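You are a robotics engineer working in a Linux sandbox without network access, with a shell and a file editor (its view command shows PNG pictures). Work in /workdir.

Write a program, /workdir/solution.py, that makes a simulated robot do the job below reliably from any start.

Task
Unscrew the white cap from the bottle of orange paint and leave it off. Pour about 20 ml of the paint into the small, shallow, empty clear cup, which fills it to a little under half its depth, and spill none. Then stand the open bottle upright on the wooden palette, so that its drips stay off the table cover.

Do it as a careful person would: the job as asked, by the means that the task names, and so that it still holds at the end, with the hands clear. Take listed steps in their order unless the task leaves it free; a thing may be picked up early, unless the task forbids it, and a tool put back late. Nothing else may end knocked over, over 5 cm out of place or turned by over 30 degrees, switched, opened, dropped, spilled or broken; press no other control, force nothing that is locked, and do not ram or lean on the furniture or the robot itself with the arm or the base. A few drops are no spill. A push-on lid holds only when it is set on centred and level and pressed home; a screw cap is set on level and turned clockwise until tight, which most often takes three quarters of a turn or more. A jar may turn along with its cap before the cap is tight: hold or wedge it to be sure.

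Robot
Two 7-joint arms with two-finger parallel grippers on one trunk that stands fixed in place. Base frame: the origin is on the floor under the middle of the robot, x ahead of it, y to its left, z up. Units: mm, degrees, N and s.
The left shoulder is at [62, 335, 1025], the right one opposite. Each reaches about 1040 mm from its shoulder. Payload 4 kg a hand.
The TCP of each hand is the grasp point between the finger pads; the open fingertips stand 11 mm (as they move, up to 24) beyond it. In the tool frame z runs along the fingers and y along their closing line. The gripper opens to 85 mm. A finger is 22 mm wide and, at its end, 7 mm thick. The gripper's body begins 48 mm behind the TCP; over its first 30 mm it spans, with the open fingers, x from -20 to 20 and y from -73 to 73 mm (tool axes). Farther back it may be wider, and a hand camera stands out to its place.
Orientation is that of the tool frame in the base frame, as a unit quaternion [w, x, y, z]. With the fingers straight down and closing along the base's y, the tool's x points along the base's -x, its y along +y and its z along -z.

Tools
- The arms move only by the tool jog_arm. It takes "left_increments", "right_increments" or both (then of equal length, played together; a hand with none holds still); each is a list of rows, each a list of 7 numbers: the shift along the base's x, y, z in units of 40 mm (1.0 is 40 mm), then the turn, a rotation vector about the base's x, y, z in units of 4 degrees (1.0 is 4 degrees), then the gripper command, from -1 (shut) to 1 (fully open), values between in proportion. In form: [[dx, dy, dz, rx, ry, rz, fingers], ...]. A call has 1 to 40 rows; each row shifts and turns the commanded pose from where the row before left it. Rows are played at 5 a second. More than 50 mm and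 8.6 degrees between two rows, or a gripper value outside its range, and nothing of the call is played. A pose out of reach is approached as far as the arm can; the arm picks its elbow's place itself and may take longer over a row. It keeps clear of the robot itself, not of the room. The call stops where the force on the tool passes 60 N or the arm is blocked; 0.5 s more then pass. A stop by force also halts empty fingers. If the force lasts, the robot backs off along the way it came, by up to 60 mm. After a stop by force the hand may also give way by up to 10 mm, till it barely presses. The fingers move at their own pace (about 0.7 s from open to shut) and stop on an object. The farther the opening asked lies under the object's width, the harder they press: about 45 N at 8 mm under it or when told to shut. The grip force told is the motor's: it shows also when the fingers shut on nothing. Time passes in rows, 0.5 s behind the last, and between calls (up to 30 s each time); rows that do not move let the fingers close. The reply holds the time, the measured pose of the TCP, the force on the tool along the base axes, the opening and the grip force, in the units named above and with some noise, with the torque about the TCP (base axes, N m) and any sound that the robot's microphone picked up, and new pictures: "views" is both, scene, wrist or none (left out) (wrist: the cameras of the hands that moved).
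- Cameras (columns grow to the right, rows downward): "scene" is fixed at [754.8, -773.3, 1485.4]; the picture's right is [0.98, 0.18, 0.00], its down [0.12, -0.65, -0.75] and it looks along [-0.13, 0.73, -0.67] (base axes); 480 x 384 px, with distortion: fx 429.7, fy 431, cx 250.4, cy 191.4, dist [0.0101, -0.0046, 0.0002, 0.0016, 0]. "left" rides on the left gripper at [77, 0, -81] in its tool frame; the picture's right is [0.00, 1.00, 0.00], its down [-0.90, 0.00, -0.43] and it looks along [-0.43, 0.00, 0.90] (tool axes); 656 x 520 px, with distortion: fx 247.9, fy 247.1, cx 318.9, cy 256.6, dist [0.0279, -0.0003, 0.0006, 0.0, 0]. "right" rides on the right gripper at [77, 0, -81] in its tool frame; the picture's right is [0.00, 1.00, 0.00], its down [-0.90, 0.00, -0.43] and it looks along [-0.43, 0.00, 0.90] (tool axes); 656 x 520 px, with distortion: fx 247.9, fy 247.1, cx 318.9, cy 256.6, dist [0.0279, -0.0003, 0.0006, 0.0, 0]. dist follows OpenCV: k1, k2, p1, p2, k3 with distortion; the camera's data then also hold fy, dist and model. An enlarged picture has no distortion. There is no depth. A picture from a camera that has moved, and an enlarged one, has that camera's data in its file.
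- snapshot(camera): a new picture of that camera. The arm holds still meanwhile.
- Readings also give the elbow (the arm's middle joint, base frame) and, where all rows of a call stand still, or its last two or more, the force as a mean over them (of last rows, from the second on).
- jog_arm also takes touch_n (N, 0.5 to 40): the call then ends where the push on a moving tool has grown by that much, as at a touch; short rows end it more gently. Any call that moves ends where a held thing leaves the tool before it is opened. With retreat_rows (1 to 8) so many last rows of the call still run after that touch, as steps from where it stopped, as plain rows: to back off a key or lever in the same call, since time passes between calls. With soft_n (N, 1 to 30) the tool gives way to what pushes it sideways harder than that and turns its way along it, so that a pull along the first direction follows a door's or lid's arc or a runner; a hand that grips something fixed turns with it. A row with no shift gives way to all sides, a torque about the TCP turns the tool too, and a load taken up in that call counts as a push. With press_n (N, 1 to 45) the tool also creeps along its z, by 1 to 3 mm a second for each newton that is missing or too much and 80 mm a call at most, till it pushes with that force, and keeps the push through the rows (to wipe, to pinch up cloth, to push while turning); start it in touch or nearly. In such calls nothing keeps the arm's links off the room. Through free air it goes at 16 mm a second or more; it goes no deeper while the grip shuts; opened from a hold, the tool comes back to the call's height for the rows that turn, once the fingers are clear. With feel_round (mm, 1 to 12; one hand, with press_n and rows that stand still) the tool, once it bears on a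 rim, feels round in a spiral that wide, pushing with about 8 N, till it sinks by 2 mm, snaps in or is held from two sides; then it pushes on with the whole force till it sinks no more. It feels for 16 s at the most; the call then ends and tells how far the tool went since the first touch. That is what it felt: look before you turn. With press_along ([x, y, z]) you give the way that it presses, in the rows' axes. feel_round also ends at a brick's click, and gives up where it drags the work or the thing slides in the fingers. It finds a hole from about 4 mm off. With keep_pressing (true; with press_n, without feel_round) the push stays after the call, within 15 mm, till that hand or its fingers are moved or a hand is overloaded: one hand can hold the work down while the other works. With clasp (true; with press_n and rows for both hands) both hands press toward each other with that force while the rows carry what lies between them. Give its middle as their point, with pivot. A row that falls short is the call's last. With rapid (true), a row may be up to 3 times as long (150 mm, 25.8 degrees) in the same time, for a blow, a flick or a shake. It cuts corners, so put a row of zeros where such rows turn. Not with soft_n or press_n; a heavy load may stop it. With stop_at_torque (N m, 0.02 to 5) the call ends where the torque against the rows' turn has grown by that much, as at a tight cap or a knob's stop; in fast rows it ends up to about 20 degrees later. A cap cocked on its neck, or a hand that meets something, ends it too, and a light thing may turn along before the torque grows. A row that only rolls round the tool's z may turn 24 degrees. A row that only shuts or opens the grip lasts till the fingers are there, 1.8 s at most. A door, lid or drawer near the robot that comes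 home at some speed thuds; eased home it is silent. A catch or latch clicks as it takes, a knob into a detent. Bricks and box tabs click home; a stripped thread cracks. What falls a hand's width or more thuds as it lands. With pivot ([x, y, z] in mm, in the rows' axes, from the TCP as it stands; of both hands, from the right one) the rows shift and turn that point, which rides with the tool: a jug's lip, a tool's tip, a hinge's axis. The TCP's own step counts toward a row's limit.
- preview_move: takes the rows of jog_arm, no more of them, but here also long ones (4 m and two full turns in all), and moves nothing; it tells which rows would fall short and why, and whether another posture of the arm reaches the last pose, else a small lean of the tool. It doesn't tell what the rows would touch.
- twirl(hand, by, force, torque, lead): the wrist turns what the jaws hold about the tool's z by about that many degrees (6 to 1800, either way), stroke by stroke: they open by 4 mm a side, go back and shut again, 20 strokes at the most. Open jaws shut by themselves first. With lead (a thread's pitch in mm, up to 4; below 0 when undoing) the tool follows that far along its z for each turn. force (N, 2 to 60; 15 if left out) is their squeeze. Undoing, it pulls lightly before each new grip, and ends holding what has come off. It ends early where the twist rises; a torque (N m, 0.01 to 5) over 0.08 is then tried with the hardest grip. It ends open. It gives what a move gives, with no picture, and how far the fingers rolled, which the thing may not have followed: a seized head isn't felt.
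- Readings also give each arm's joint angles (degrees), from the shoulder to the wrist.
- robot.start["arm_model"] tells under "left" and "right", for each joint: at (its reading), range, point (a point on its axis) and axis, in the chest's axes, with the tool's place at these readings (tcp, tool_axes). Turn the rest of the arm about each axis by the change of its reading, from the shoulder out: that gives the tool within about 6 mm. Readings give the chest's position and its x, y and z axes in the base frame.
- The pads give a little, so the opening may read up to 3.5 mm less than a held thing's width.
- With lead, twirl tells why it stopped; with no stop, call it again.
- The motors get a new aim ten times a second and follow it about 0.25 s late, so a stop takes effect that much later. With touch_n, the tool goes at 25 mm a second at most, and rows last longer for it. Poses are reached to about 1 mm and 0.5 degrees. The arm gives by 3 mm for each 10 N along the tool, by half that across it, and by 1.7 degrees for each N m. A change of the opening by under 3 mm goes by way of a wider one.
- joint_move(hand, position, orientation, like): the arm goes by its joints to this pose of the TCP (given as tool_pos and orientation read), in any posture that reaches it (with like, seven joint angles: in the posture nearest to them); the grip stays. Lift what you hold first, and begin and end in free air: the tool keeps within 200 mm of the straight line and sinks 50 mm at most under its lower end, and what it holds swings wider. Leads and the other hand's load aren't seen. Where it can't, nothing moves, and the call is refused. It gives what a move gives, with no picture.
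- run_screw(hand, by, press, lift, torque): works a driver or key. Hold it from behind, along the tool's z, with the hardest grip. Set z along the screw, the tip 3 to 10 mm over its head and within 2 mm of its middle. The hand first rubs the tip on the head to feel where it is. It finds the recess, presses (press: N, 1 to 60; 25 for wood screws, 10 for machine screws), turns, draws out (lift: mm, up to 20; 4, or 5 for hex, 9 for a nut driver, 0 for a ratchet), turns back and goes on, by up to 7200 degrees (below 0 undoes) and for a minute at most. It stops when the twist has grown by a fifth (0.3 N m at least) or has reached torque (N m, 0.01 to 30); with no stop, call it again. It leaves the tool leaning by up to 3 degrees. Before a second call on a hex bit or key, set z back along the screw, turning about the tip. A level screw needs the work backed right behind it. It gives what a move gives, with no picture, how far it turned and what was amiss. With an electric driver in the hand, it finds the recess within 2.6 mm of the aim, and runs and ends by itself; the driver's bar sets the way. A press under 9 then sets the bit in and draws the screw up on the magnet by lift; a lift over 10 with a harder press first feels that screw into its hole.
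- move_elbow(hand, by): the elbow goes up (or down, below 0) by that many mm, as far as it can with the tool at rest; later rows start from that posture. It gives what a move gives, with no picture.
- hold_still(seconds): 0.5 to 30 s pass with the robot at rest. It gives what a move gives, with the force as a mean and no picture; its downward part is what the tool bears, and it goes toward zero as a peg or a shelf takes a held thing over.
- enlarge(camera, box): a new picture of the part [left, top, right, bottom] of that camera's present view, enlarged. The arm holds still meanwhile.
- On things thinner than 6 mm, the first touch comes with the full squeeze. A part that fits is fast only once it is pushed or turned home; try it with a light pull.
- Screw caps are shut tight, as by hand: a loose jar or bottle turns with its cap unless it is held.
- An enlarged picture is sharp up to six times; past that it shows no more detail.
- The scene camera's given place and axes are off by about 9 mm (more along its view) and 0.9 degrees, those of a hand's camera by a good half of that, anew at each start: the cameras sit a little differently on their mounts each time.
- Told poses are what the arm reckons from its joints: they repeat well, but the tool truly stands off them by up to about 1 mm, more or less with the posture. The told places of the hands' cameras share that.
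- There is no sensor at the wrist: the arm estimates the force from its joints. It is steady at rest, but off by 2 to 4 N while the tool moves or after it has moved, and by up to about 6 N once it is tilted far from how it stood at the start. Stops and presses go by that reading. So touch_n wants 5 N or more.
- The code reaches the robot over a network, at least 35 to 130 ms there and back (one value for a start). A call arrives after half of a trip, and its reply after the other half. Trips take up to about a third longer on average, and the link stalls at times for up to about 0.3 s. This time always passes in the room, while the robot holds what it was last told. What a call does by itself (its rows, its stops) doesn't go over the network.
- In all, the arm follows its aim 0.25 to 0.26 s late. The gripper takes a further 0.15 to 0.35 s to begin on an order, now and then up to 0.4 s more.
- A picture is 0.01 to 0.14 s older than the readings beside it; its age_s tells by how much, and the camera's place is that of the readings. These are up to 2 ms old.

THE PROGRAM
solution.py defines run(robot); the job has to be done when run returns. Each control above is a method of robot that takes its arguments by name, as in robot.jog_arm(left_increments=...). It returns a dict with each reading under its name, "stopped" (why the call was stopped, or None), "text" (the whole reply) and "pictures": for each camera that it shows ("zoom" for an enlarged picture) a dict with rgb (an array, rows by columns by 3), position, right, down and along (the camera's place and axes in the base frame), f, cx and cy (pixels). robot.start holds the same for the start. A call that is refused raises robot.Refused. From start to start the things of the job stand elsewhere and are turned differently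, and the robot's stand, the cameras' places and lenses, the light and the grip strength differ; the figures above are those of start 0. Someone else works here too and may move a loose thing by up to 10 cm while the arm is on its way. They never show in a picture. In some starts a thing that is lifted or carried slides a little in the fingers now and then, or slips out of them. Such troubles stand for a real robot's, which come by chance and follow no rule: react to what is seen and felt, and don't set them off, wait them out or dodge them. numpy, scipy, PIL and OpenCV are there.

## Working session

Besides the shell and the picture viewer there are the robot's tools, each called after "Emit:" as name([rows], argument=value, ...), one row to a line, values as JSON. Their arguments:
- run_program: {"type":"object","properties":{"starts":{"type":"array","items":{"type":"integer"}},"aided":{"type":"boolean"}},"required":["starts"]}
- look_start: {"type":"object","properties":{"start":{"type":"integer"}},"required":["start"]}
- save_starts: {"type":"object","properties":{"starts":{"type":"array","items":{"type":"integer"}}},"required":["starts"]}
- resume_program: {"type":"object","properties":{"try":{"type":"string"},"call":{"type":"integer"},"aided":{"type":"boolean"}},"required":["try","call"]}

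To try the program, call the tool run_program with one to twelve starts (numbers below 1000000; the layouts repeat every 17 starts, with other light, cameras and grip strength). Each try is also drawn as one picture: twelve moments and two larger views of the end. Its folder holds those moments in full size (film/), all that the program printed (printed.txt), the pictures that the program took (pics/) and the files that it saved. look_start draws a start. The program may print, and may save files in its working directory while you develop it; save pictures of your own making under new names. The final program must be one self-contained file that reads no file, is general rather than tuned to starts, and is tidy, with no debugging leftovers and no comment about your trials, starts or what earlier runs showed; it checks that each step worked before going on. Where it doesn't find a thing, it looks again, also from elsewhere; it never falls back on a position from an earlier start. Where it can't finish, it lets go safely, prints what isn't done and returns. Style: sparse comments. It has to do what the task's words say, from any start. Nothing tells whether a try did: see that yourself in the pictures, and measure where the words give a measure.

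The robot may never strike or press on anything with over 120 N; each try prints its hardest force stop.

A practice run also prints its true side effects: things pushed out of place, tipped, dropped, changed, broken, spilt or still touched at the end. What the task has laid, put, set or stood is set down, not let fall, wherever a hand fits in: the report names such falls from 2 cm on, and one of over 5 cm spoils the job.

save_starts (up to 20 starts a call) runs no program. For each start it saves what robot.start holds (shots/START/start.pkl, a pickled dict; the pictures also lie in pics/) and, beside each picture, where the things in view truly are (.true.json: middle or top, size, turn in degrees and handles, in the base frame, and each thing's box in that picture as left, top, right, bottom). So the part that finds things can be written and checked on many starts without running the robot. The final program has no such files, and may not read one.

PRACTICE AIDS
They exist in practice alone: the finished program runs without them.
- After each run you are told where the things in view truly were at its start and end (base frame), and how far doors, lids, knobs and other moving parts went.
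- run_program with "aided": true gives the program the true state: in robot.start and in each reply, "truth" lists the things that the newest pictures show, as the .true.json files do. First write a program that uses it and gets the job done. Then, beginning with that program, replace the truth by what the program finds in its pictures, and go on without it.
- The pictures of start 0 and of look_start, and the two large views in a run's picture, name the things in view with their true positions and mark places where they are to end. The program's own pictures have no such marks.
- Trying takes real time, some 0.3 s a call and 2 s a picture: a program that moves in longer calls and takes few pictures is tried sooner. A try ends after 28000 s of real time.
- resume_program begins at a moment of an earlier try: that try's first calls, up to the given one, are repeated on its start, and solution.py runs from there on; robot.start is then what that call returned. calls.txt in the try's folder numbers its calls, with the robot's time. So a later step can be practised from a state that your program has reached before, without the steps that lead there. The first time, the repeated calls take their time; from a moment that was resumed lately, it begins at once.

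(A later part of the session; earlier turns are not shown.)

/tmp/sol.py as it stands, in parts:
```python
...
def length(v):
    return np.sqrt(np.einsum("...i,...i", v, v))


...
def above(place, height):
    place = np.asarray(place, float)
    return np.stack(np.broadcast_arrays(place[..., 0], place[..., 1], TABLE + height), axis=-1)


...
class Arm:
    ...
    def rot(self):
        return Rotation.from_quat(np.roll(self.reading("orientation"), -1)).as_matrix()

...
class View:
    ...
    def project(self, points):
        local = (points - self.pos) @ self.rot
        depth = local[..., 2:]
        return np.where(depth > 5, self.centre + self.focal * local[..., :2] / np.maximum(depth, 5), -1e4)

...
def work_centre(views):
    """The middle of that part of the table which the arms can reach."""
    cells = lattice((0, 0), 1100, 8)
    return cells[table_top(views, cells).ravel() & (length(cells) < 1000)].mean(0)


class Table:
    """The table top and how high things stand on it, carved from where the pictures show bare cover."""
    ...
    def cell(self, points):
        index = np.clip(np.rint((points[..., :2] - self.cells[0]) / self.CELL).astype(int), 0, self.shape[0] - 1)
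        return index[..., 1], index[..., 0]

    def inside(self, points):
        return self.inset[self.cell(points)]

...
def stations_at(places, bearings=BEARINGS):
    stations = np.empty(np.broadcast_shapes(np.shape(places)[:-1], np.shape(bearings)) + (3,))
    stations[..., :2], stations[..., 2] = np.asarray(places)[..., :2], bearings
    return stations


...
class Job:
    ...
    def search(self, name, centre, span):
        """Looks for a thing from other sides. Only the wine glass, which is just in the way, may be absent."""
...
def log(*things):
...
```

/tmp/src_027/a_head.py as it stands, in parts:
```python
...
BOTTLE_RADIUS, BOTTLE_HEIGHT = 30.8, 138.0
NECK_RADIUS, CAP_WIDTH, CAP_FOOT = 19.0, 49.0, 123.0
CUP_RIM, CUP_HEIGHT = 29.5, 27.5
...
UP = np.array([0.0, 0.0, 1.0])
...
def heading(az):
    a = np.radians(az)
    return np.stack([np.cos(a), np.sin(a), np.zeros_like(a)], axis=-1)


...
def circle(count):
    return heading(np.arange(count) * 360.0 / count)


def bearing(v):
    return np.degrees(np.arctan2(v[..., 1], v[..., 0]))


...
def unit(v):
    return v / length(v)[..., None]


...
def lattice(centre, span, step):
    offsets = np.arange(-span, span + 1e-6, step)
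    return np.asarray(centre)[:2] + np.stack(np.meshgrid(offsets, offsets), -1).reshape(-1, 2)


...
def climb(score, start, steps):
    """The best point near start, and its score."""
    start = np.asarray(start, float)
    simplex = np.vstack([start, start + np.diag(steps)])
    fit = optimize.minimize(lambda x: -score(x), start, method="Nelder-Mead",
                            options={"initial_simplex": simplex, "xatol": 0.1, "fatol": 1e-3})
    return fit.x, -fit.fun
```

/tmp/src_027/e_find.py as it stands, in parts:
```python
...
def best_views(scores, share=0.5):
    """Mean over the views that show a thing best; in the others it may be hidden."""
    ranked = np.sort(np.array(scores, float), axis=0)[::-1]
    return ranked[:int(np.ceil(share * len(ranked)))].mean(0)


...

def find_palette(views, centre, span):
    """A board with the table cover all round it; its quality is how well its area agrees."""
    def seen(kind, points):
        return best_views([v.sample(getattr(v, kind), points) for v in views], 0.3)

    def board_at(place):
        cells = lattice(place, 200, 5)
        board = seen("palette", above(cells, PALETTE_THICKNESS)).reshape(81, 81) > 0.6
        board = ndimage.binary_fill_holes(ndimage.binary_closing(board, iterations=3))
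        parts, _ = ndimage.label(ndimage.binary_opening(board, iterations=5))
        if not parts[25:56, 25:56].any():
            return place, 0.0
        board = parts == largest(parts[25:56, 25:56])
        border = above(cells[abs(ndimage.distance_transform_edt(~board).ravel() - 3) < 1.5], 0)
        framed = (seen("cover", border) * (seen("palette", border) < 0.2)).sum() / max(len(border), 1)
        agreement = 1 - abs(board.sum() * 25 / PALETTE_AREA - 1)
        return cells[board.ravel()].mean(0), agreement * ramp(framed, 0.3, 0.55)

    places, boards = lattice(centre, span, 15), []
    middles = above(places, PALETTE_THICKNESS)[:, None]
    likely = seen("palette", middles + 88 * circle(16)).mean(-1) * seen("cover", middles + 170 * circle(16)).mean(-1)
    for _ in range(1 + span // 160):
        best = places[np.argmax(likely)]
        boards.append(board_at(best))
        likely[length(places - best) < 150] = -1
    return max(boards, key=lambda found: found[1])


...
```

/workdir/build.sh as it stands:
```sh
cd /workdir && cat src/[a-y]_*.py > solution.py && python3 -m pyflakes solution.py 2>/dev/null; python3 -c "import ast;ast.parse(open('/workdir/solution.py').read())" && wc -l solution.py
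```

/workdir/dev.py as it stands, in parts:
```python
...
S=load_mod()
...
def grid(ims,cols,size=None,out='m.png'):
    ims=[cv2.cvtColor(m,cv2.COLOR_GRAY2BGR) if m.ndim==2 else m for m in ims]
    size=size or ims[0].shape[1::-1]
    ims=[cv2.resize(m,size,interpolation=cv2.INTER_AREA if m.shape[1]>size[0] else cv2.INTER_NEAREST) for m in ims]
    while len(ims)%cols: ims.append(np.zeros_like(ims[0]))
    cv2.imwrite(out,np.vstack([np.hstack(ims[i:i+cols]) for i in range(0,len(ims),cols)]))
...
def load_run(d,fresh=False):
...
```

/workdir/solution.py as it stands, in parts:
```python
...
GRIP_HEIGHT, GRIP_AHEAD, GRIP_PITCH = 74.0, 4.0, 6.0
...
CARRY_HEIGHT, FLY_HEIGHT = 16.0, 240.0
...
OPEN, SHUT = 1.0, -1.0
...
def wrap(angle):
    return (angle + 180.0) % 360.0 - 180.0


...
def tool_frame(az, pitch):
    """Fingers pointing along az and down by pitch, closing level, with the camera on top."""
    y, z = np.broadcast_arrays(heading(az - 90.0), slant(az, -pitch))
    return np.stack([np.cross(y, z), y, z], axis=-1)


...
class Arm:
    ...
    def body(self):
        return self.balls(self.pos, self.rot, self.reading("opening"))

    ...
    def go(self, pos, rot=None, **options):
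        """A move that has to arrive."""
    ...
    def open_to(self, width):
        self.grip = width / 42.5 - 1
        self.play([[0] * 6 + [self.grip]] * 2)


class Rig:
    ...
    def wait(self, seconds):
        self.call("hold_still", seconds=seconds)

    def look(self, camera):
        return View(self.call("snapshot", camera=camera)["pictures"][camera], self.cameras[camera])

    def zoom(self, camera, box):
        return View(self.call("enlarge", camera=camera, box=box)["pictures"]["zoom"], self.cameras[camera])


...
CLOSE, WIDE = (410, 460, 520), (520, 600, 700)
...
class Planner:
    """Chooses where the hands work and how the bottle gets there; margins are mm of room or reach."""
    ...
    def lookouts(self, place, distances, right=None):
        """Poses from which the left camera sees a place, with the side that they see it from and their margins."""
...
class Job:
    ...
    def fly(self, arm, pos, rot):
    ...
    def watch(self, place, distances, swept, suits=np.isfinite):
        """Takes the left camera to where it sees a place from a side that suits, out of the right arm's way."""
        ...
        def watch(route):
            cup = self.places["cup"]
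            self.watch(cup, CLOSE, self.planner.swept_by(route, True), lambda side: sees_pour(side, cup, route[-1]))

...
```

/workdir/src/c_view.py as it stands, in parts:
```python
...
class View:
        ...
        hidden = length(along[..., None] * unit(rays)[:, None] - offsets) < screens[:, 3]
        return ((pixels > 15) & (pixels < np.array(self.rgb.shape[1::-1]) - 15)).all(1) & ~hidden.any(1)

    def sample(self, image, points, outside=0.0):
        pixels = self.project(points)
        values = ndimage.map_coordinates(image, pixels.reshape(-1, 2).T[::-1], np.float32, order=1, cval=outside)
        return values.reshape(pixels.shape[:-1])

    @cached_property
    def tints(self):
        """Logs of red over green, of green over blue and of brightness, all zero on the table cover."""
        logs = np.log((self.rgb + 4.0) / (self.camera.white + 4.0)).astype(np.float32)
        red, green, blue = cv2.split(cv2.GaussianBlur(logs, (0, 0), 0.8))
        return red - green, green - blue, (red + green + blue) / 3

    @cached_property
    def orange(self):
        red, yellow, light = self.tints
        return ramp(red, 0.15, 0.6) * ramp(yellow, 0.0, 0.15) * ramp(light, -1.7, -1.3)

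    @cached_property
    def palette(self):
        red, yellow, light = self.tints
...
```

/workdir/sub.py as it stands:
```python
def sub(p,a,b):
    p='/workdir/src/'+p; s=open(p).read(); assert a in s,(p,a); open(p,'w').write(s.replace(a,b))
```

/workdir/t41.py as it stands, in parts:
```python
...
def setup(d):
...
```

Emit:
run_program(starts=[109,4006,4002,4040,3002,2001])

```text
start 109: the program ran to its end; ended at 262 s after 223 calls; force stops 0; side effects: none; picture: runs/028_start109/film.png
truly, at the start (base frame, mm): paint bottle middle [480.0, -342.0, 829.0], turned 108.0 degrees; portion cup middle [666.0, -540.0, 775.0], turned -30.0 degrees; paint palette middle [440.0, -750.0, 762.0], turned 90.0 degrees; bottle cap middle [480.0, -342.0, 892.0], turned 108.0 degrees; white wine glass middle [644.0, -292.0, 835.0], turned 90.0 degrees; round brush middle [635.0, -124.0, 828.0], turned -90.0 degrees; small rinse cup middle [635.0, -156.0, 790.0], turned 90.0 degrees; cup lid middle [717.0, -405.0, 784.0], turned -23.0 degrees
truly, at the end (base frame, mm): paint bottle middle [438.0, -754.0, 833.0], turned 73.0 degrees; portion cup middle [666.0, -540.0, 775.0], turned -30.0 degrees; paint palette middle [440.0, -750.0, 762.0], turned 90.0 degrees; white wine glass middle [644.0, -292.0, 835.0], turned 90.0 degrees; cup lid middle [615.0, -806.0, 791.0], turned -25.0 degrees; cup of mauve paint middle [615.0, -806.0, 775.0], turned -25.0 degrees; round brush middle [635.0, -124.0, 828.0], turned -90.0 degrees; small rinse cup middle [635.0, -156.0, 790.0], turned 90.0 degrees; bottle cap middle [520.0, -128.0, 769.0], turned 98.0 degrees; easel arm middle [885.0, -416.0, 1079.0], turned to 63.0 degrees (shut 26.0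, open 100.0); cup lid middle [726.0, -339.0, 789.0], turned 13.0 degrees; cup of black paint middle [726.0, -339.0, 774.0], turned 13.0 degrees; cup lid middle [717.0, -405.0, 784.0], turned -23.0 degrees; small cup of black paint middle [717.0, -405.0, 771.0], turned -23.0 degrees; easel arm middle [976.0, -315.0, 1083.0], turned to 63.0 degrees (shut 26.0, open 100.0)
truly, parts that move: easel arm turns from 26 (shut) to 100 (open) degrees: 63 at the start, 63 to 63 on the way, 63 at the end; easel arm turns from 26 (shut) to 100 (open) degrees: 63 at the start, 63 to 63 on the way, 63 at the end; easel arm turns from 26 (shut) to 100 (open) degrees: 63 at the start, 63 to 63 on the way, 63 at the end
Done: the cap is off, the cup holds about 20.7 ml and the bottle stands on the palette.

start 4006: the program ran to its end; ended at 257 s after 245 calls; force stops 0; side effects: none; picture: runs/028_start4006/film.png
truly, at the start (base frame, mm): paint bottle middle [648.0, -546.0, 829.0], turned -84.0 degrees; portion cup middle [547.0, -419.0, 775.0], turned -166.0 degrees; paint palette middle [422.0, -689.0, 762.0], turned -90.0 degrees; round brush middle [635.0, -124.0, 828.0], turned -90.0 degrees; small rinse cup middle [635.0, -156.0, 790.0], turned 90.0 degrees; bottle cap middle [648.0, -546.0, 892.0], turned -84.0 degrees; white wine glass middle [644.0, -292.0, 835.0], turned 90.0 degrees; cup lid middle [840.0, -156.0, 791.0], turned -126.0 degrees; cup of lime paint middle [840.0, -156.0, 775.0], turned -126.0 degrees; cup lid middle [726.0, -339.0, 789.0], turned 13.0 degrees
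truly, at the end (base frame, mm): paint bottle middle [425.0, -684.0, 833.0], turned -74.0 degrees; portion cup middle [547.0, -419.0, 775.0], turned -166.0 degrees; paint palette middle [422.0, -689.0, 762.0], turned -90.0 degrees; white wine glass middle [644.0, -292.0, 835.0], turned 90.0 degrees; round brush middle [635.0, -124.0, 828.0], turned -90.0 degrees; small rinse cup middle [635.0, -156.0, 790.0], turned 90.0 degrees; bottle cap middle [546.0, -106.0, 769.0], turned 169.0 degrees; cup lid middle [615.0, -806.0, 791.0], turned -25.0 degrees; cup of mauve paint middle [615.0, -806.0, 775.0], turned -25.0 degrees; cup lid middle [726.0, -339.0, 789.0], turned 13.0 degrees; cup of black paint middle [726.0, -339.0, 774.0], turned 13.0 degrees; cup lid middle [717.0, -405.0, 784.0], turned -23.0 degrees; small cup of black paint middle [717.0, -405.0, 771.0], turned -23.0 degrees; easel arm middle [885.0, -416.0, 1079.0], turned to 63.0 degrees (shut 26.0, open 100.0); cup lid middle [840.0, -156.0, 791.0], turned -126.0 degrees
truly, parts that move: easel arm turns from 26 (shut) to 100 (open) degrees: 63 at the start, 63 to 63 on the way, 63 at the end
Done: the cap is off, the cup holds about 18.9 ml and the bottle stands on the palette.

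start 4002: the program ran to its end; ended at 246 s after 232 calls; force stops 0; side effects: none; picture: runs/028_start4002/film.png
truly, at the start (base frame, mm): paint bottle middle [480.0, -342.0, 829.0], turned 108.0 degrees; portion cup middle [666.0, -540.0, 775.0], turned -30.0 degrees; paint palette middle [440.0, -750.0, 762.0], turned 90.0 degrees; bottle cap middle [480.0, -342.0, 892.0], turned 108.0 degrees; round brush middle [635.0, -124.0, 828.0], turned -90.0 degrees; white wine glass middle [644.0, -292.0, 835.0], turned 90.0 degrees; small rinse cup middle [635.0, -156.0, 790.0], turned 90.0 degrees; cup lid middle [717.0, -405.0, 784.0], turned -23.0 degrees; cup lid middle [615.0, -806.0, 791.0], turned -25.0 degrees; small cup of black paint middle [717.0, -405.0, 771.0], turned -23.0 degrees; sunset painting middle [865.0, -560.0, 1030.0], turned -89.0 degrees; cup of mauve paint middle [615.0, -806.0, 775.0], turned -25.0 degrees; table easel middle [864.0, -538.0, 960.0], turned -89.0 degrees
truly, at the end (base frame, mm): paint bottle middle [440.0, -754.0, 833.0], turned 66.0 degrees; portion cup middle [666.0, -540.0, 775.0], turned -30.0 degrees; paint palette middle [440.0, -750.0, 762.0], turned 90.0 degrees; white wine glass middle [644.0, -292.0, 835.0], turned 90.0 degrees; cup lid middle [615.0, -806.0, 791.0], turned -25.0 degrees; bottle cap middle [456.0, -169.0, 769.0], turned -5.0 degrees; cup of mauve paint middle [615.0, -806.0, 775.0], turned -25.0 degrees; round brush middle [635.0, -124.0, 828.0], turned -90.0 degrees; small rinse cup middle [635.0, -156.0, 790.0], turned 90.0 degrees; cup lid middle [726.0, -339.0, 789.0], turned 13.0 degrees; cup lid middle [717.0, -405.0, 784.0], turned -23.0 degrees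; cup of black paint middle [726.0, -339.0, 774.0], turned 13.0 degrees; small cup of black paint middle [717.0, -405.0, 771.0], turned -23.0 degrees; easel arm middle [885.0, -416.0, 1079.0], turned to 63.0 degrees (shut 26.0, open 100.0)
truly, parts that move: easel arm turns from 26 (shut) to 100 (open) degrees: 63 at the start, 63 to 63 on the way, 63 at the end
Done: the cap is off, the cup holds about 20.6 ml and the bottle stands on the palette.

start 4040: the program ran to its end; ended at 265 s after 255 calls; force stops 0; side effects: none; picture: runs/028_start4040/film.png
truly, at the start (base frame, mm): paint bottle middle [648.0, -546.0, 829.0], turned -84.0 degrees; portion cup middle [547.0, -419.0, 775.0], turned -166.0 degrees; paint palette middle [422.0, -689.0, 762.0], turned -90.0 degrees; bottle cap middle [648.0, -546.0, 892.0], turned -84.0 degrees; round brush middle [635.0, -124.0, 828.0], turned -90.0 degrees; white wine glass middle [644.0, -293.0, 835.0], turned 90.0 degrees; small rinse cup middle [635.0, -156.0, 790.0], turned 90.0 degrees; cup lid middle [716.0, -406.0, 784.0], turned -23.0 degrees; small cup of black paint middle [716.0, -406.0, 771.0], turned -23.0 degrees; cup lid middle [726.0, -339.0, 789.0], turned 13.0 degrees; cup of black paint middle [726.0, -339.0, 774.0], turned 13.0 degrees; table easel middle [863.0, -538.0, 960.0], turned -89.0 degrees; sunset painting middle [865.0, -560.0, 1030.0], turned -89.0 degrees; cup lid middle [760.0, -550.0, 761.0], turned 91.0 degrees; cup lid middle [751.0, -629.0, 761.0], turned 132.0 degrees; cup lid middle [614.0, -807.0, 791.0], turned -25.0 degrees
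truly, at the end (base frame, mm): paint bottle middle [424.0, -685.0, 833.0], turned -74.0 degrees; portion cup middle [547.0, -419.0, 775.0], turned -166.0 degrees; paint palette middle [422.0, -689.0, 762.0], turned -90.0 degrees; bottle cap middle [445.0, -176.0, 769.0], turned -158.0 degrees; white wine glass middle [644.0, -293.0, 835.0], turned 90.0 degrees; cup lid middle [614.0, -807.0, 791.0], turned -25.0 degrees; round brush middle [635.0, -124.0, 828.0], turned -90.0 degrees; cup of mauve paint middle [614.0, -807.0, 775.0], turned -25.0 degrees; small rinse cup middle [635.0, -156.0, 790.0], turned 90.0 degrees; cup lid middle [726.0, -339.0, 789.0], turned 13.0 degrees; cup of black paint middle [726.0, -339.0, 774.0], turned 13.0 degrees; cup lid middle [716.0, -406.0, 784.0], turned -23.0 degrees; small cup of black paint middle [716.0, -406.0, 771.0], turned -23.0 degrees
truly, parts that move: easel arm turns from 26 (shut) to 100 (open) degrees: 63 at the start, 63 to 63 on the way, 63 at the end
Done: the cap is off, the cup holds about 20.2 ml and the bottle stands on the palette.

start 3002: the program ran to its end; ended at 318 s after 290 calls; force stops 0; side effects: none; picture: runs/028_start3002/film.png
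truly, at the start (base frame, mm): paint bottle middle [554.0, -512.0, 829.0], turned -172.0 degrees; portion cup middle [510.0, -234.0, 775.0], turned 68.0 degrees; paint palette middle [366.0, -702.0, 762.0], turned 90.0 degrees; bottle cap middle [554.0, -512.0, 892.0], turned -172.0 degrees; round brush middle [585.0, -74.0, 828.0], turned -90.0 degrees; small rinse cup middle [585.0, -106.0, 790.0], turned 90.0 degrees; cup lid middle [564.0, -757.0, 791.0], turned -25.0 degrees; sunset painting middle [815.0, -510.0, 1030.0], turned -89.0 degrees; white wine glass middle [594.0, -243.0, 835.0], turned 90.0 degrees; cup of mauve paint middle [564.0, -757.0, 775.0], turned -25.0 degrees; table easel middle [813.0, -488.0, 960.0], turned -89.0 degrees; cup lid middle [701.0, -579.0, 761.0], turned 132.0 degrees; cup lid middle [710.0, -500.0, 761.0], turned 91.0 degrees; cup lid middle [666.0, -356.0, 784.0], turned -23.0 degrees; cup lid middle [707.0, -653.0, 761.0], turned -164.0 degrees; small cup of black paint middle [666.0, -356.0, 771.0], turned -23.0 degrees
truly, at the end (base frame, mm): paint bottle middle [365.0, -708.0, 833.0], turned 177.0 degrees; portion cup middle [510.0, -234.0, 775.0], turned 68.0 degrees; paint palette middle [366.0, -702.0, 762.0], turned 90.0 degrees; cup lid middle [564.0, -757.0, 791.0], turned -25.0 degrees; cup of mauve paint middle [564.0, -757.0, 775.0], turned -25.0 degrees
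truly, parts that move: easel arm turns from 26 (shut) to 100 (open) degrees: 63 at the start, 63 to 63 on the way, 63 at the end
Done: the cap is off, the cup holds about 20.7 ml and the bottle stands on the palette.

start 2001: the program ran to its end; ended at 299 s after 296 calls; force stops 0; side effects: bottle orange/cap tipped; picture: runs/028_start2001/film.png
truly, at the start (base frame, mm): paint bottle middle [682.0, -449.0, 829.0], turned -6.0 degrees; portion cup middle [533.0, -378.0, 775.0], turned 48.0 degrees; paint palette middle [440.0, -700.0, 762.0], turned 90.0 degrees; round brush middle [635.0, -74.0, 828.0], turned -90.0 degrees; small rinse cup middle [635.0, -106.0, 790.0], turned 90.0 degrees; white wine glass middle [644.0, -243.0, 835.0], turned 90.0 degrees; bottle cap middle [682.0, -449.0, 892.0], turned -6.0 degrees; cup lid middle [840.0, -107.0, 791.0], turned -126.0 degrees; cup lid middle [726.0, -289.0, 789.0], turned 13.0 degrees; cup of lime paint middle [840.0, -107.0, 775.0], turned -126.0 degrees; cup lid middle [614.0, -757.0, 791.0], turned -25.0 degrees; cup of black paint middle [726.0, -289.0, 774.0], turned 13.0 degrees; cup of mauve paint middle [614.0, -757.0, 775.0], turned -25.0 degrees
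truly, at the end (base frame, mm): paint bottle middle [439.0, -703.0, 833.0], turned -34.0 degrees; portion cup middle [533.0, -378.0, 775.0], turned 47.0 degrees; paint palette middle [440.0, -700.0, 762.0], turned 90.0 degrees; cup lid middle [614.0, -757.0, 791.0], turned -25.0 degrees; bottle cap middle [458.0, -145.0, 785.0], turned -58.0 degrees; cup of mauve paint middle [614.0, -757.0, 775.0], turned -25.0 degrees; white wine glass middle [644.0, -243.0, 835.0], turned 90.0 degrees; round brush middle [635.0, -74.0, 828.0], turned -90.0 degrees; small rinse cup middle [635.0, -106.0, 790.0], turned 90.0 degrees; cup lid middle [792.0, -821.0, 851.0], turned 16.0 degrees; cup lid middle [726.0, -289.0, 789.0], turned 13.0 degrees; cup lid middle [716.0, -356.0, 784.0], turned -23.0 degrees
truly, parts that move: easel arm turns from 26 (shut) to 100 (open) degrees: 63 at the start, 63 to 63 on the way, 63 at the end
The cap has slipped out of the hand.
Done: the cap is off, the cup holds about 19.8 ml and the bottle stands on the palette.
```

```bash
cd /workdir && for n in 2001 3002 4002 4040; do echo == $n; grep -v "relook\|seat\|pour " runs/028_start$n/log.txt | sed -n '/twirl/,/rim/p' | cut -c1-230; done; grep -n "" runs/028_start2001/calls.txt | sed -n '76,92p' | cut -c1-220
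```

```text
== 2001
104 STOP twirl it has come off its thread and is still held
104 twirl [l t=152 p=[ 413. -180.  915.] j=[  63.   49.   19.   57.  -15.   76. -156.] F=[-0. -0. -2.] op=48.8 ez=1300]
106 open 1.00
107 NO ROOM
107 route [[413.9, -181.3, 70.0], [437.9, -445.3, 50.0], [533.9, -481.3, 40.0], [569.9, -469.3, 40.0], [586.0, -440.9, 40.0]]
107 watch 55.83 40.00
109 fly [l t=162 p=[ 384. -153. 1035.] j=[ 28.  18. -36. 108.  44.  17. -40.] F=[-1. -2. -2.] op=48.8 ez=1426]
147 fly [l t=185 p=[ 437. -158. 1000.] j=[ 39.  51. -41.  44.  30.  92. -14.] F=[-1. -0.  0.] op=48.8 ez=1293]
148 STOP jog_arm stopped in row 14 (left hand): the held thing left the tool; the commanded pose is now the measured one
148 go failed [l t=191 p=[ 439. -158.  878.] j=[ 36.  56. -40.  59.  33.  75. -18.] F=[-0.  0. -1.] op=0.0 ez=1264] [437.9, -157.3, 791.0] time: 191.1
left_tool_pos: [439.1, -157.6, 877.7]
left_orientation: [0.001, 0.896, -0.444, 0.0]
left_force: [-0.4, 0.3, -0.7]
left_torque: [-0.09, 0.01, -0.02]
left_opening: 0.0
left_grasp_force: 34.7
left_joint angles: [35.9, 55.9, -40.1, 59.2, 33.4, 75.1, -18.1]
left_elbow: [344.1, 133.2, 1264.0]

150 route [[586.0, -440.9, 40.0], [586.0, -440.9, 40.0]]
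150 watch 54.58 40.00
151 fly [l t=198 p=[ 427. -131. 1036.] j=[  2.  27. -57. 105.  31.  19.  -7.] F=[-2. -2. -0.] op=85.2 ez=1402]
157 rim [533.6, -378.2] 0.30
== 3002
68 STOP twirl it has come off its thread and is still held
68 twirl [l t=127 p=[ 364. -214.  916.] j=[  71.   50.   26.   56.  -20.   77. -159.] F=[0. 1. 0.] op=48.8 ez=1294]
70 open 1.00
71 NO ROOM
71 route [[365.0, -211.2, 80.0], [605.0, -499.2, 10.0], [629.0, -511.2, -10.0], [629.0, -511.2, -20.0], [557.0, -451.2, -50.0], [447.5, -288.1, -50.0]]
71 watch 45.14 40.00
74 fly [l t=142 p=[ 561.    5. 1039.] j=[ -8.  44. -30.  74. -38.  69. 103.] F=[ 3.  1. -2.] op=48.8 ez=1328]
136 fly [l t=186 p=[ 497.  -67. 1000.] j=[44. 41.  5. 54. -4. 84.  3.] F=[1. 2. 1.] op=48.8 ez=1341]
138 cap down [l t=197 p=[497. -68. 783.] j=[41. 53. -3. 73.  3. 54. -2.] F=[1. 2. 4.] op=48.8 ez=1276]
141 route [[447.5, -288.1, -50.0], [447.5, -288.1, -50.0]]
141 watch 45.14 40.00
142 fly [l t=208 p=[ 561.    6. 1038.] j=[-14.  48. -44.  74. -27.  64.  96.] F=[ 1.  2. -3.] op=85.1 ez=1309]
148 rim [509.8, -236.0] 0.29
== 4002
56 STOP twirl it has come off its thread and is still held
56 twirl [l t=109 p=[ 431. -194.  916.] j=[  62.   53.   21.   49.  -17.   80. -156.] F=[-2.  0. -2.] op=48.3 ez=1278]
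58 open 1.00
59 NO ROOM
59 route [[431.9, -192.8, 70.0], [599.9, -624.8, -10.0], [647.9, -624.8, -10.0], [653.9, -621.2, -10.0]]
59 watch 50.83 40.00
61 fly [l t=119 p=[ 475. -260. 1044.] j=[ 42.  31. -20.  89.  40.  13. -34.] F=[ 0.  2. -4.] op=48.3 ez=1387]
105 fly [l t=145 p=[ 456. -169. 1001.] j=[ 43.  53. -31.  37.  24.  94.  -9.] F=[-0. -2.  2.] op=48.3 ez=1283]
107 STOP jog_arm stopped in row 5 (left hand): the force on the tool changed by as much as was asked; the commanded pose now lies on the row's line, as far along as the tool got
107 cap down [l t=156 p=[ 457. -169.  784.] j=[ 41.  62. -27.  58.  26.  65. -14.] F=[-1.  0.  2.] op=48.3 ez=1224]
110 route [[653.9, -621.2, -10.0], [653.9, -621.2, -10.0]]
110 watch 50.83 40.00
111 fly [l t=165 p=[ 475. -260. 1045.] j=[ 44.  30. -16.  89.  38.  12. -32.] F=[ 0.  3. -3.] op=85.3 ez=1388]
117 rim [667.3, -540.6] 0.26
== 4040
80 STOP twirl it has come off its thread and is still held
80 twirl [l t=130 p=[ 419. -202.  915.] j=[  64.   52.   20.   50.  -16.   80. -158.] F=[-0. -1.  0.] op=48.5 ez=1279]
82 open 1.00
83 NO ROOM
83 route [[420.7, -200.5, 70.0], [456.7, -500.5, 50.0], [576.7, -524.5, 40.0], [600.7, -500.5, 40.0], [599.1, -482.8, 40.0]]
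83 watch 55.83 40.00
85 fly [l t=140 p=[ 401. -193. 1036.] j=[ 36.  22. -27. 101.  35.  18. -30.] F=[-3. -0.  1.] op=48.5 ez=1416]
126 fly [l t=165 p=[ 445. -176. 1000.] j=[ 44.  52. -31.  38.  24.  94.  -9.] F=[-0. -0.  1.] op=48.5 ez=1284]
128 cap down [l t=176 p=[ 445. -176.  783.] j=[ 41.  63. -30.  58.  29.  66. -15.] F=[-2.  1.  6.] op=48.5 ez=1221]
131 route [[599.1, -482.8, 40.0], [599.1, -482.8, 40.0]]
131 watch 54.58 40.00
132 fly [l t=185 p=[ 443. -172. 1035.] j=[ 14.  29. -47.  98.  24.  19.  -0.] F=[-2.  0.  1.] op=85.1 ez=1395]
138 rim [546.5, -420.5] 0.29
76:76 101.8 s jog_arm
77:77 101.9 s snapshot
78:78 102.1 s snapshot
79:79 103.5 s jog_arm
80:80 103.6 s snapshot
81:81 103.8 s snapshot
82:82 105.2 s jog_arm
83:83 105.2 s snapshot
84:84 105.5 s snapshot
85:85 106.9 s jog_arm
86:86 106.9 s snapshot
87:87 107.2 s snapshot
88:88 108.6 s jog_arm
89:89 108.6 s snapshot
90:90 108.9 s snapshot
91:91 110.2 s jog_arm
92:92 110.3 s snapshot
```

View /workdir/runs/028_start2001/film.png

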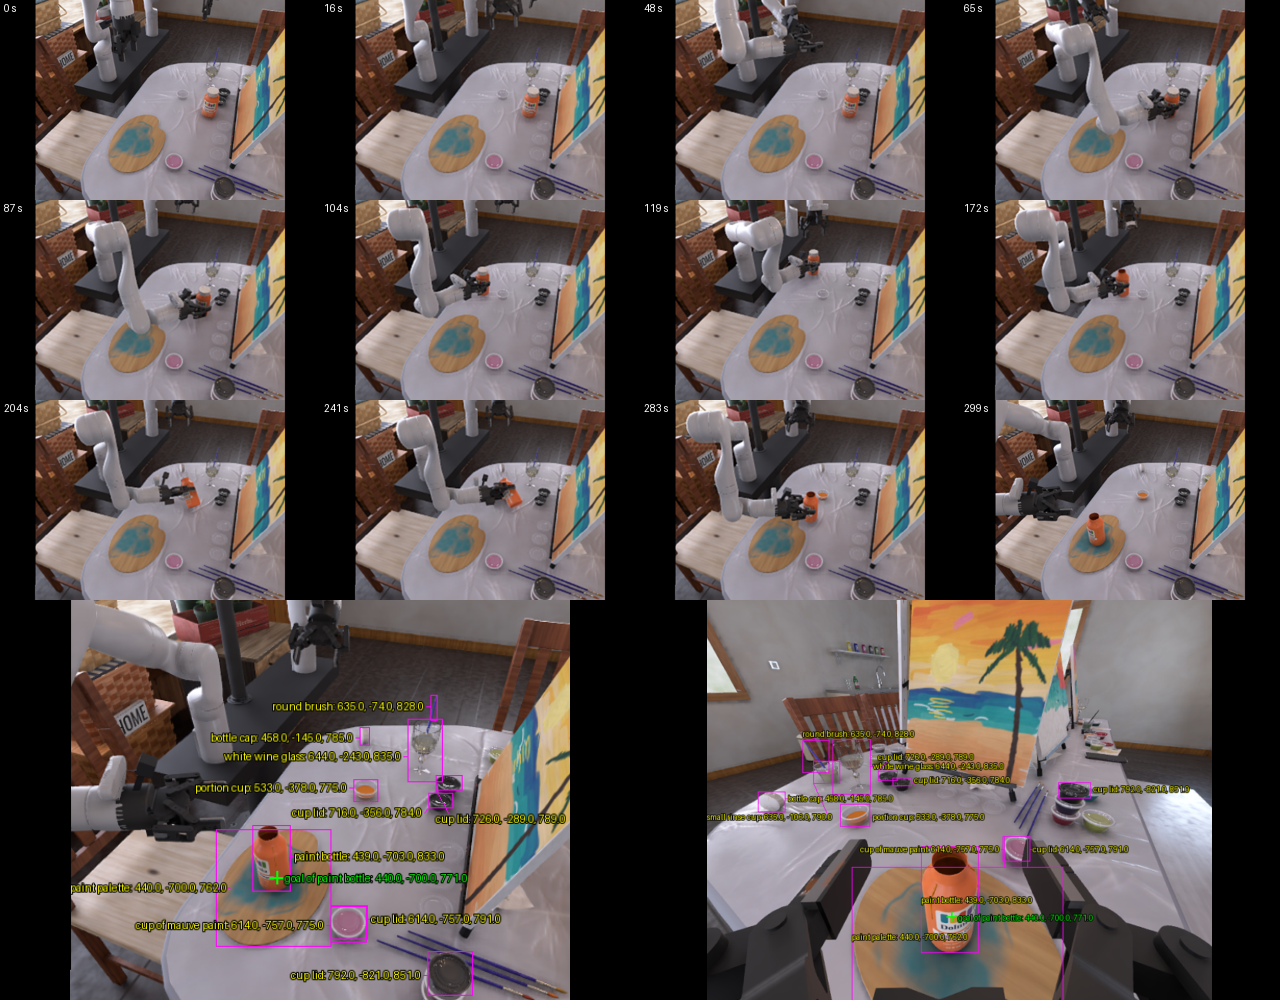

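```bash
cd /workdir && ls runs/028_start2001/pics/*left.png | xargs -n1 basename | tr '\n' ' '; grep -n "snapshot" runs/028_start2001/calls.txt | wc -l; python3 - <<'E'
import glob,cv2,numpy as np,json
from dev import grid
fs=sorted(glob.glob('runs/028_start2001/pics/*left.png'))
ims=[]
for f in fs:
    im=cv2.imread(f); 
    if im[330:420,290:350].mean()>0: pass
    c=im[270:480,200:440].copy(); cv2.putText(c,f.split('/')[-1][:3],(3,20),0,0.7,(0,0,255),2); ims.append(c)
grid(ims[22:46],8)
E
```

```text
000_left.png 004_left.png 006_left.png 009_left.png 025_left.png 029_left.png 032_left.png 049_left.png 052_left.png 059_left.png 062_left.png 070_left.png 073_left.png 077_left.png 080_left.png 083_left.png 087_left.png 090_left.png 093_left.png 097_left.png 100_left.png 103_left.png 106_left.png 110_left.png 113_left.png 130_left.png 133_left.png 136_left.png 139_left.png 142_left.png 145_left.png 149_left.png 152_left.png 155_left.png 158_left.png 161_left.png 164_left.png 168_left.png 175_left.png 178_left.png 179_left.png 264_left.png 271_left.png 273_left.png 276_left.png 280_left.png 287_left.png 290_left.png 293_left.png 296_left.png 299_left.png 303_left.png 306_left.png 309_left.png 312_left.png 314_left.png 321_left.png 324_left.png 137
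```

View /workdir/m.png

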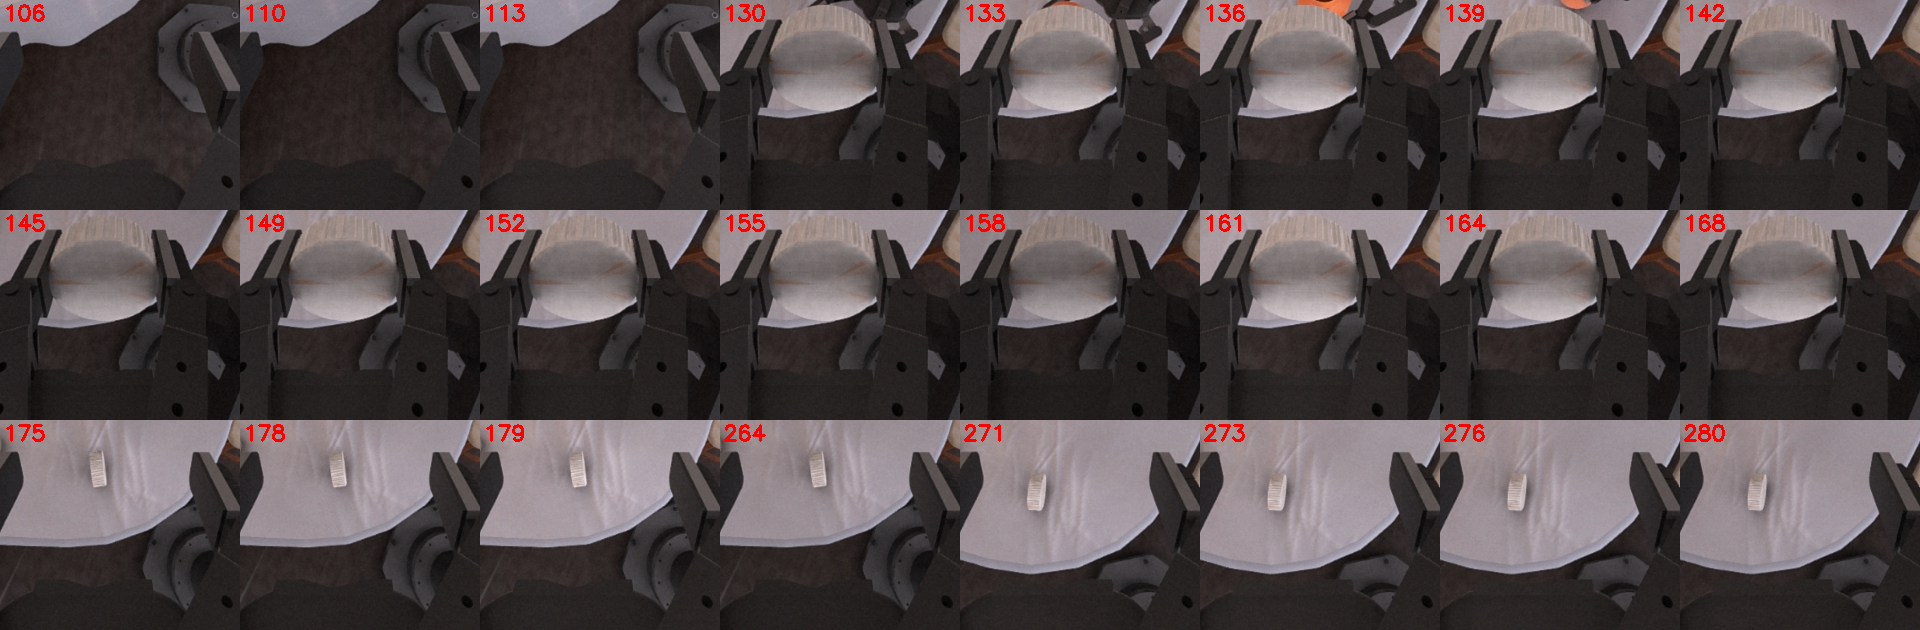

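```bash
cd /workdir && cat > t46.py <<'E'
from dev import *
import re
def cap_place(d):
    m=re.search(r'cap down \[l t=\d+ p=\[ *(-?\d+)\. +(-?\d+)\.',open(d+'/log.txt').read())
    return np.array([float(m[1]),float(m[2])]) if m else np.array([458.,-145])
def after_cap(d):
    views,cams=load_run(d); ks=list(views)
    z=[i for i,k in enumerate(ks) if 'zoom' in k]
    return {k:views[k] for k in ks[z[0]-1:] if 'zoom' not in k}
if __name__=='__main__':
    ims=[]
    for d in sorted(glob.glob('/workdir/runs/027_*')+glob.glob('/workdir/runs/028_*2001')):
        if '4006' in d: continue
        p=cap_place(d); best=None
        for k,v in after_cap(d).items():
            px=v.project(S.above(p,9))
            if 'left' in k and 50<px[0]<600 and 50<px[1]<330:
                dist=S.length(v.pos-S.above(p,9))
                if best is None or dist<best[0]: best=(dist,v,px)
        if not best: continue
        _,v,px=best; x,y=px.astype(int); s=np.s_[y-45:y+45,x-45:x+45]
        r,ye,l=v.tints
        g=lambda a,lo,hi:np.dstack([np.clip((a[s]-lo)/(hi-lo)*255,0,255).astype(np.uint8)]*3)
        ims+=[v.rgb[s][...,::-1],g(r,-0.1,0.1),g(ye,-0.05,0.2),g(l,-0.4,0.4)]
    grid(ims,12,(140,140))
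E
python3 t46.py
```

```text
(no output)
```

View /workdir/m.png

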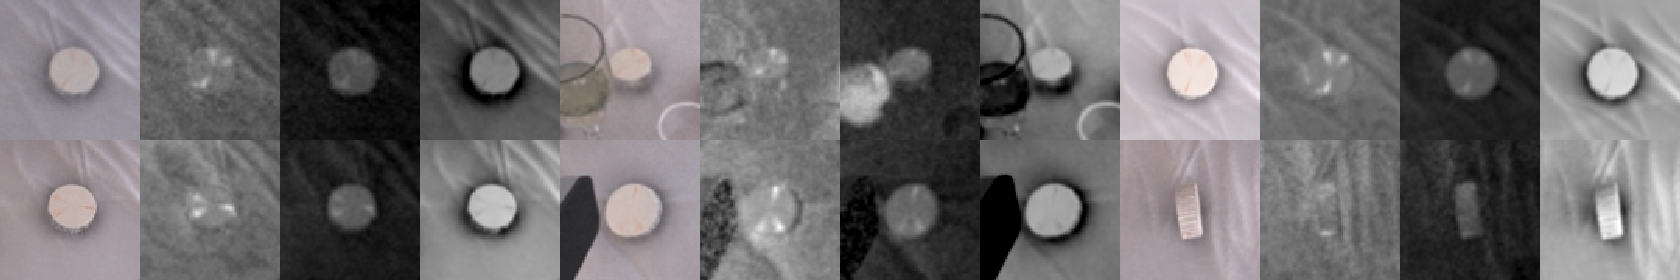

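```bash
cd /workdir && python3 - <<'E'
from sub import sub
sub('c_view.py','''    @cached_property
    def palette(self):''','''    @cached_property
    def ivory(self):
        red, yellow, light = self.tints
        return (4 * np.clip(yellow, 0, 0.08) + np.clip(light, -0.25, 0.25)) * (np.hypot(red, yellow) < 0.16)

    @cached_property
    def palette(self):''')
sub('e_find.py','''def find_palette(views''','''def cap_pose(fits, on_edge):
    """Middle and axis of the loose cap; a fit is its place and, if it stands on its edge, its bearing."""
    if on_edge:
        return above(fits, CAP_WIDTH / 2), heading(fits[..., 2])
    return above(fits, CAP_DEPTH / 2), UP + 0 * fits


def cap_contrast(view, middle, axis, gap):
    """How much whiter and warmer it is just inside than just outside the cap's silhouette."""
    ray = unit(middle - view.pos)
    across = unit(np.cross(ray, view.rot[:, 0]))
    out = circle(24)[:, :2] @ np.stack([across, np.cross(ray, across)], -2)
    along = out @ axis[..., None]
    flank = along * axis[..., None, :]
    corners = (CAP_DEPTH * np.sign(along) * axis[..., None, :] + CAP_WIDTH * unit(out - flank + 1e-6)) / 2
    sides = np.roll(corners, -1, -2) - corners
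    normals = np.cross(sides, ray[..., None, :])
    points = middle[..., None, :] + corners + np.multiply.outer([0.2, 0.5, 0.8], sides)
    inner, outer = (view.sample(view.ivory, points + g * unit(normals + 1e-6), np.nan) for g in (-gap, gap))
    contrast = np.nan_to_num(np.clip(np.minimum(inner - outer, inner + 0.1), -0.1, 0.35)).mean(0)
    return np.average(contrast, -1, length(normals))


def find_cap(views, places):
    """The loose cap at one of the places: its fit, whether it stands on its edge, and the quality."""
    def search(on_edge):
        def score(fits, gap):
            return best_views([cap_contrast(v, *cap_pose(fits, on_edge), gap) for v in views], 0.6)

        fits = stations_at(places[:, None], np.arange(0.0, 180.0, 20.0) if on_edge else [0.0]).reshape(-1, 3)
        fit, quality = climb(partial(score, gap=3), fits[np.argmax(score(fits, 5))], [3, 3, 10])
        return fit, on_edge, quality

    glow = best_views([v.sample(v.ivory, above(places, 17)) for v in views], 0.6)
    places = places[np.argsort(-glow)[:600]]
    return max(map(search, (False, True)), key=lambda found: found[2])


def find_palette(views''')
sub('a_head.py','NECK_RADIUS, CAP_WIDTH, CAP_FOOT = 19.0, 49.0, 123.0','NECK_RADIUS, CAP_WIDTH, CAP_DEPTH, CAP_FOOT = 19.0, 49.0, 18.0, 123.0')
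E
cat > t47.py <<'E'
from t46 import *
from multiprocessing import Pool
def one(d):
    if not os.path.exists(d+'/log.txt') or ('cap down' not in open(d+'/log.txt').read() and '028_start2001' not in d): return []
    p=cap_place(d); out=[]
    V=after_cap(d); all_=list(load_run(d)[0].values())[:9]
    T=S.Table(all_,S.work_centre(all_),{})
    places=S.lattice(p,350,5); places=places[(T.inside(places)>10)&(T.heights[T.cell(places)]==0)]
    L=[v for k,v in V.items() if 'left' in k]; Sc=[v for k,v in V.items() if 'scene' in k][-1:]
    vis=lambda v:(lambda px:30<px[0]<620 and 30<px[1]<(330 if v.camera.name=='left' else 360))(v.project(S.above(p,9)))
    L=[v for v in L if vis(v)]
    for name,vs in (('left',L[:1]),('left2',L[-1:]),('scene',Sc),('all',L[:1]+L[-1:]+Sc)):
        if not vs or not any(map(vis,vs)): continue
        t=time.time(); fit,edge,q=S.find_cap(vs,places); t=time.time()-t
        _,_,q2=S.find_cap(vs,places[S.length(places-p)>70])
        out.append(f"{name}: err {S.length(fit[:2]-p):.0f} {'EDGE %.0f'%fit[2] if edge else ''} q {q:.2f}/{q2:.2f}")
    return [os.path.basename(d)+'  '+' | '.join(out)]
if __name__=='__main__':
    ds=sorted(sum([glob.glob(f'/workdir/runs/{k}_*') for k in sys.argv[1:]],[]))
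    with Pool(2) as p:
        for s in p.imap(one,ds): print(*s,flush=True)
E
time python3 t47.py 022 027 028
```

```text
022_start2004  scene: err 18  q 0.11/0.09 | all: err 18  q 0.11/0.09
022_start3001  left: err 2  q 0.34/0.08 | left2: err 2  q 0.34/0.08 | scene: err 24  q 0.11/0.08 | all: err 2  q 0.34/0.08
022_start3002  left: err 3  q 0.34/0.09 | left2: err 3  q 0.34/0.09 | scene: err 5 EDGE 26 q 0.18/0.12 | all: err 3  q 0.34/0.09
022_start3003  
022_start3004  scene: err 4 EDGE 165 q 0.25/0.15 | all: err 4 EDGE 165 q 0.25/0.15
022_start3005  left: err 4  q 0.29/0.08 | left2: err 4  q 0.29/0.08 | scene: err 352 EDGE 17 q 0.17/0.17 | all: err 4  q 0.29/0.06
022_start3006  left: err 3  q 0.29/0.10 | left2: err 2  q 0.35/0.09 | scene: err 22  q 0.18/0.12 | all: err 2  q 0.32/0.06
022_start3007  scene: err 17 EDGE 71 q 0.15/0.15 | all: err 17 EDGE 71 q 0.15/0.15
022_start3008  left: err 2  q 0.22/0.09 | left2: err 2  q 0.22/0.09 | scene: err 23  q 0.18/0.12 | all: err 2  q 0.22/0.09

022_start3010  left: err 0  q 0.35/0.12 | left2: err 0  q 0.35/0.12 | scene: err 200 EDGE 144 q 0.15/0.15 | all: err 0  q 0.35/0.12
022_start3011  left: err 4  q 0.28/0.09 | left2: err 4  q 0.28/0.09 | scene: err 22  q 0.14/0.14 | all: err 4  q 0.28/0.09
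027_start3009  
027_start4002  

027_start4008  left: err 5 EDGE 98 q 0.13/0.09 | left2: err 5 EDGE 98 q 0.13/0.09 | scene: err 23  q 0.16/0.15 | all: err 5 EDGE 103 q 0.13/0.09
027_start4014  left: err 19  q 0.18/0.21 | left2: err 19  q 0.18/0.18 | scene: err 12 EDGE 86 q 0.15/0.10 | all: err 19  q 0.18/0.20
027_start4026  left: err 2  q 0.32/0.08 | left2: err 1  q 0.35/0.07 | all: err 1  q 0.33/0.07
027_start4031  left: err 3 EDGE 115 q 0.30/0.08 | left2: err 3 EDGE 115 q 0.30/0.08 | scene: err 24  q 0.11/0.09 | all: err 3 EDGE 115 q 0.30/0.08
027_start4040  scene: err 21  q 0.14/0.12 | all: err 21  q 0.14/0.12
027_start4041  
027_start4046  
027_start4050  left: err 1  q 0.32/0.13 | left2: err 1  q 0.32/0.13 | all: err 1  q 0.32/0.13
027_start4057  scene: err 288 EDGE 148 q 0.17/0.17 | all: err 288 EDGE 148 q 0.17/0.17
028_start109  scene: err 20  q 0.18/0.04 | all: err 20  q 0.18/0.04
028_start2001  left: err 2 EDGE 30 q 0.31/0.15 | left2: err 1 EDGE 29 q 0.32/0.12 | scene: err 133 EDGE 13 q 0.14/0.14 | all: err 2 EDGE 29 q 0.32/0.10
028_start3002  left: err 3  q 0.32/0.10 | left2: err 3  q 0.32/0.10 | scene: err 20  q 0.18/0.11 | all: err 3  q 0.32/0.10
028_start4002  
028_start4006  scene: err 20  q 0.20/0.13 | all: err 20  q 0.20/0.13
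028_start4040  scene: err 2  q 0.18/0.13 | all: err 2  q 0.18/0.13
real	1m34.133s
user	2m57.315s
sys	0m4.805s
```

```bash
cd /workdir && cat > mkstate.py <<'E'
"""python3 mkstate.py RUNDIR : stores what the survey of that run found, for resumed tries"""
from t41 import *
d='/workdir/runs/'+sys.argv[1]; n=int(d.split('start')[1])
P=setup(d); _,cams=load_run(d)
st=pickle.load(open(f'/workdir/shots/{n}/start.pkl','rb')); st={k:v for k,v in st.items() if k not in('pictures','truth')}
pickle.dump(dict(start=st,cams={k:{a:b for a,b in vars(c).items() if a not in('light','blind')} for k,c in cams.items()},table=vars(P.table)),open('/workdir/state.pkl','wb'))
E
python3 mkstate.py 028_start2001; ls -la state.pkl
cat > resume_head.py <<'E'


def resumed(robot):
    import pickle, types
    st = pickle.load(open("/workdir/state.pkl", "rb"))
    job = Job(types.SimpleNamespace(start=st["start"]))
    job.rig.robot = robot
    job.rig.wait(0.5)
    for k, v in st["cams"].items():
        vars(job.rig.cameras[k]).update(v)
    job.table = Table.__new__(Table)
    vars(job.table).update(st["table"])
    job.places = job.table.places
    job.planner = Planner(job.table, job.left, job.right)
    job.capped = False
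    az = bearing(job.right.rot[:, 2])
    job.station = stations_at(job.right.pos + GRIP_AHEAD * heading(az), az)
    job.places["bottle"] = job.station[:2]
    job.right.grip = SHUT
    job.left.grip = SHUT
    return job
E
cat > exp.py <<'E'


def run(robot):
    job = resumed(robot); left = job.left
    left.open_to(85)
    fit, edge, q = find_cap([job.rig.look("left")], lattice(left.pos, 150, 5)); print(fit, edge, q)
    for az in (fit[2], fit[2] + 180):
        pos, rot, side, margin = job.planner.lookouts(fit, CLOSE, job.right.body())
        print(az, side[margin > 0].min(), side[margin > 0].max())
        job.watch(fit, CLOSE, job.right.body(), lambda s: abs(wrap(s - az)) < 50)
        v = job.rig.look("left"); print(bearing(v.pos - above(fit, 0)), find_cap([v], lattice(fit, 50, 5)))
        c = v.project(above(fit, 25)); job.rig.zoom("left", [int(c[0] - 40), int(c[1] - 40), int(c[0] + 40), int(c[1] + 40)])
    az = fit[2] + DIR
    rot = tool_frame(az + 90, 90.0)
    if abs(wrap(az + 90 - bearing(above(fit, 0) - left.shoulder))) > 90:
        rot = tool_frame(az - 90, 90.0)
    job.fly(left, above(fit, FLY_HEIGHT), rot)
    left.go(above(fit, 47), rot, step=10)
    left.go(above(fit, 47) + 58 * heading(az), rot, step=5)
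    left.go(above(left.pos, FLY_HEIGHT))
    v = job.rig.look("left"); f2 = find_cap([v], lattice(fit, 100, 5)); print(f2)
    c = v.project(above(f2[0], 10)); job.rig.zoom("left", [int(c[0] - 40), int(c[1] - 40), int(c[0] + 40), int(c[1] + 40)])
E
sh build.sh; cat resume_head.py exp.py >> solution.py; echo "DIR = 0" >> solution.py
```

```text
-rw-r--r-- 1 agent agent 6204860 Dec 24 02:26 state.pkl
1488 solution.py
```

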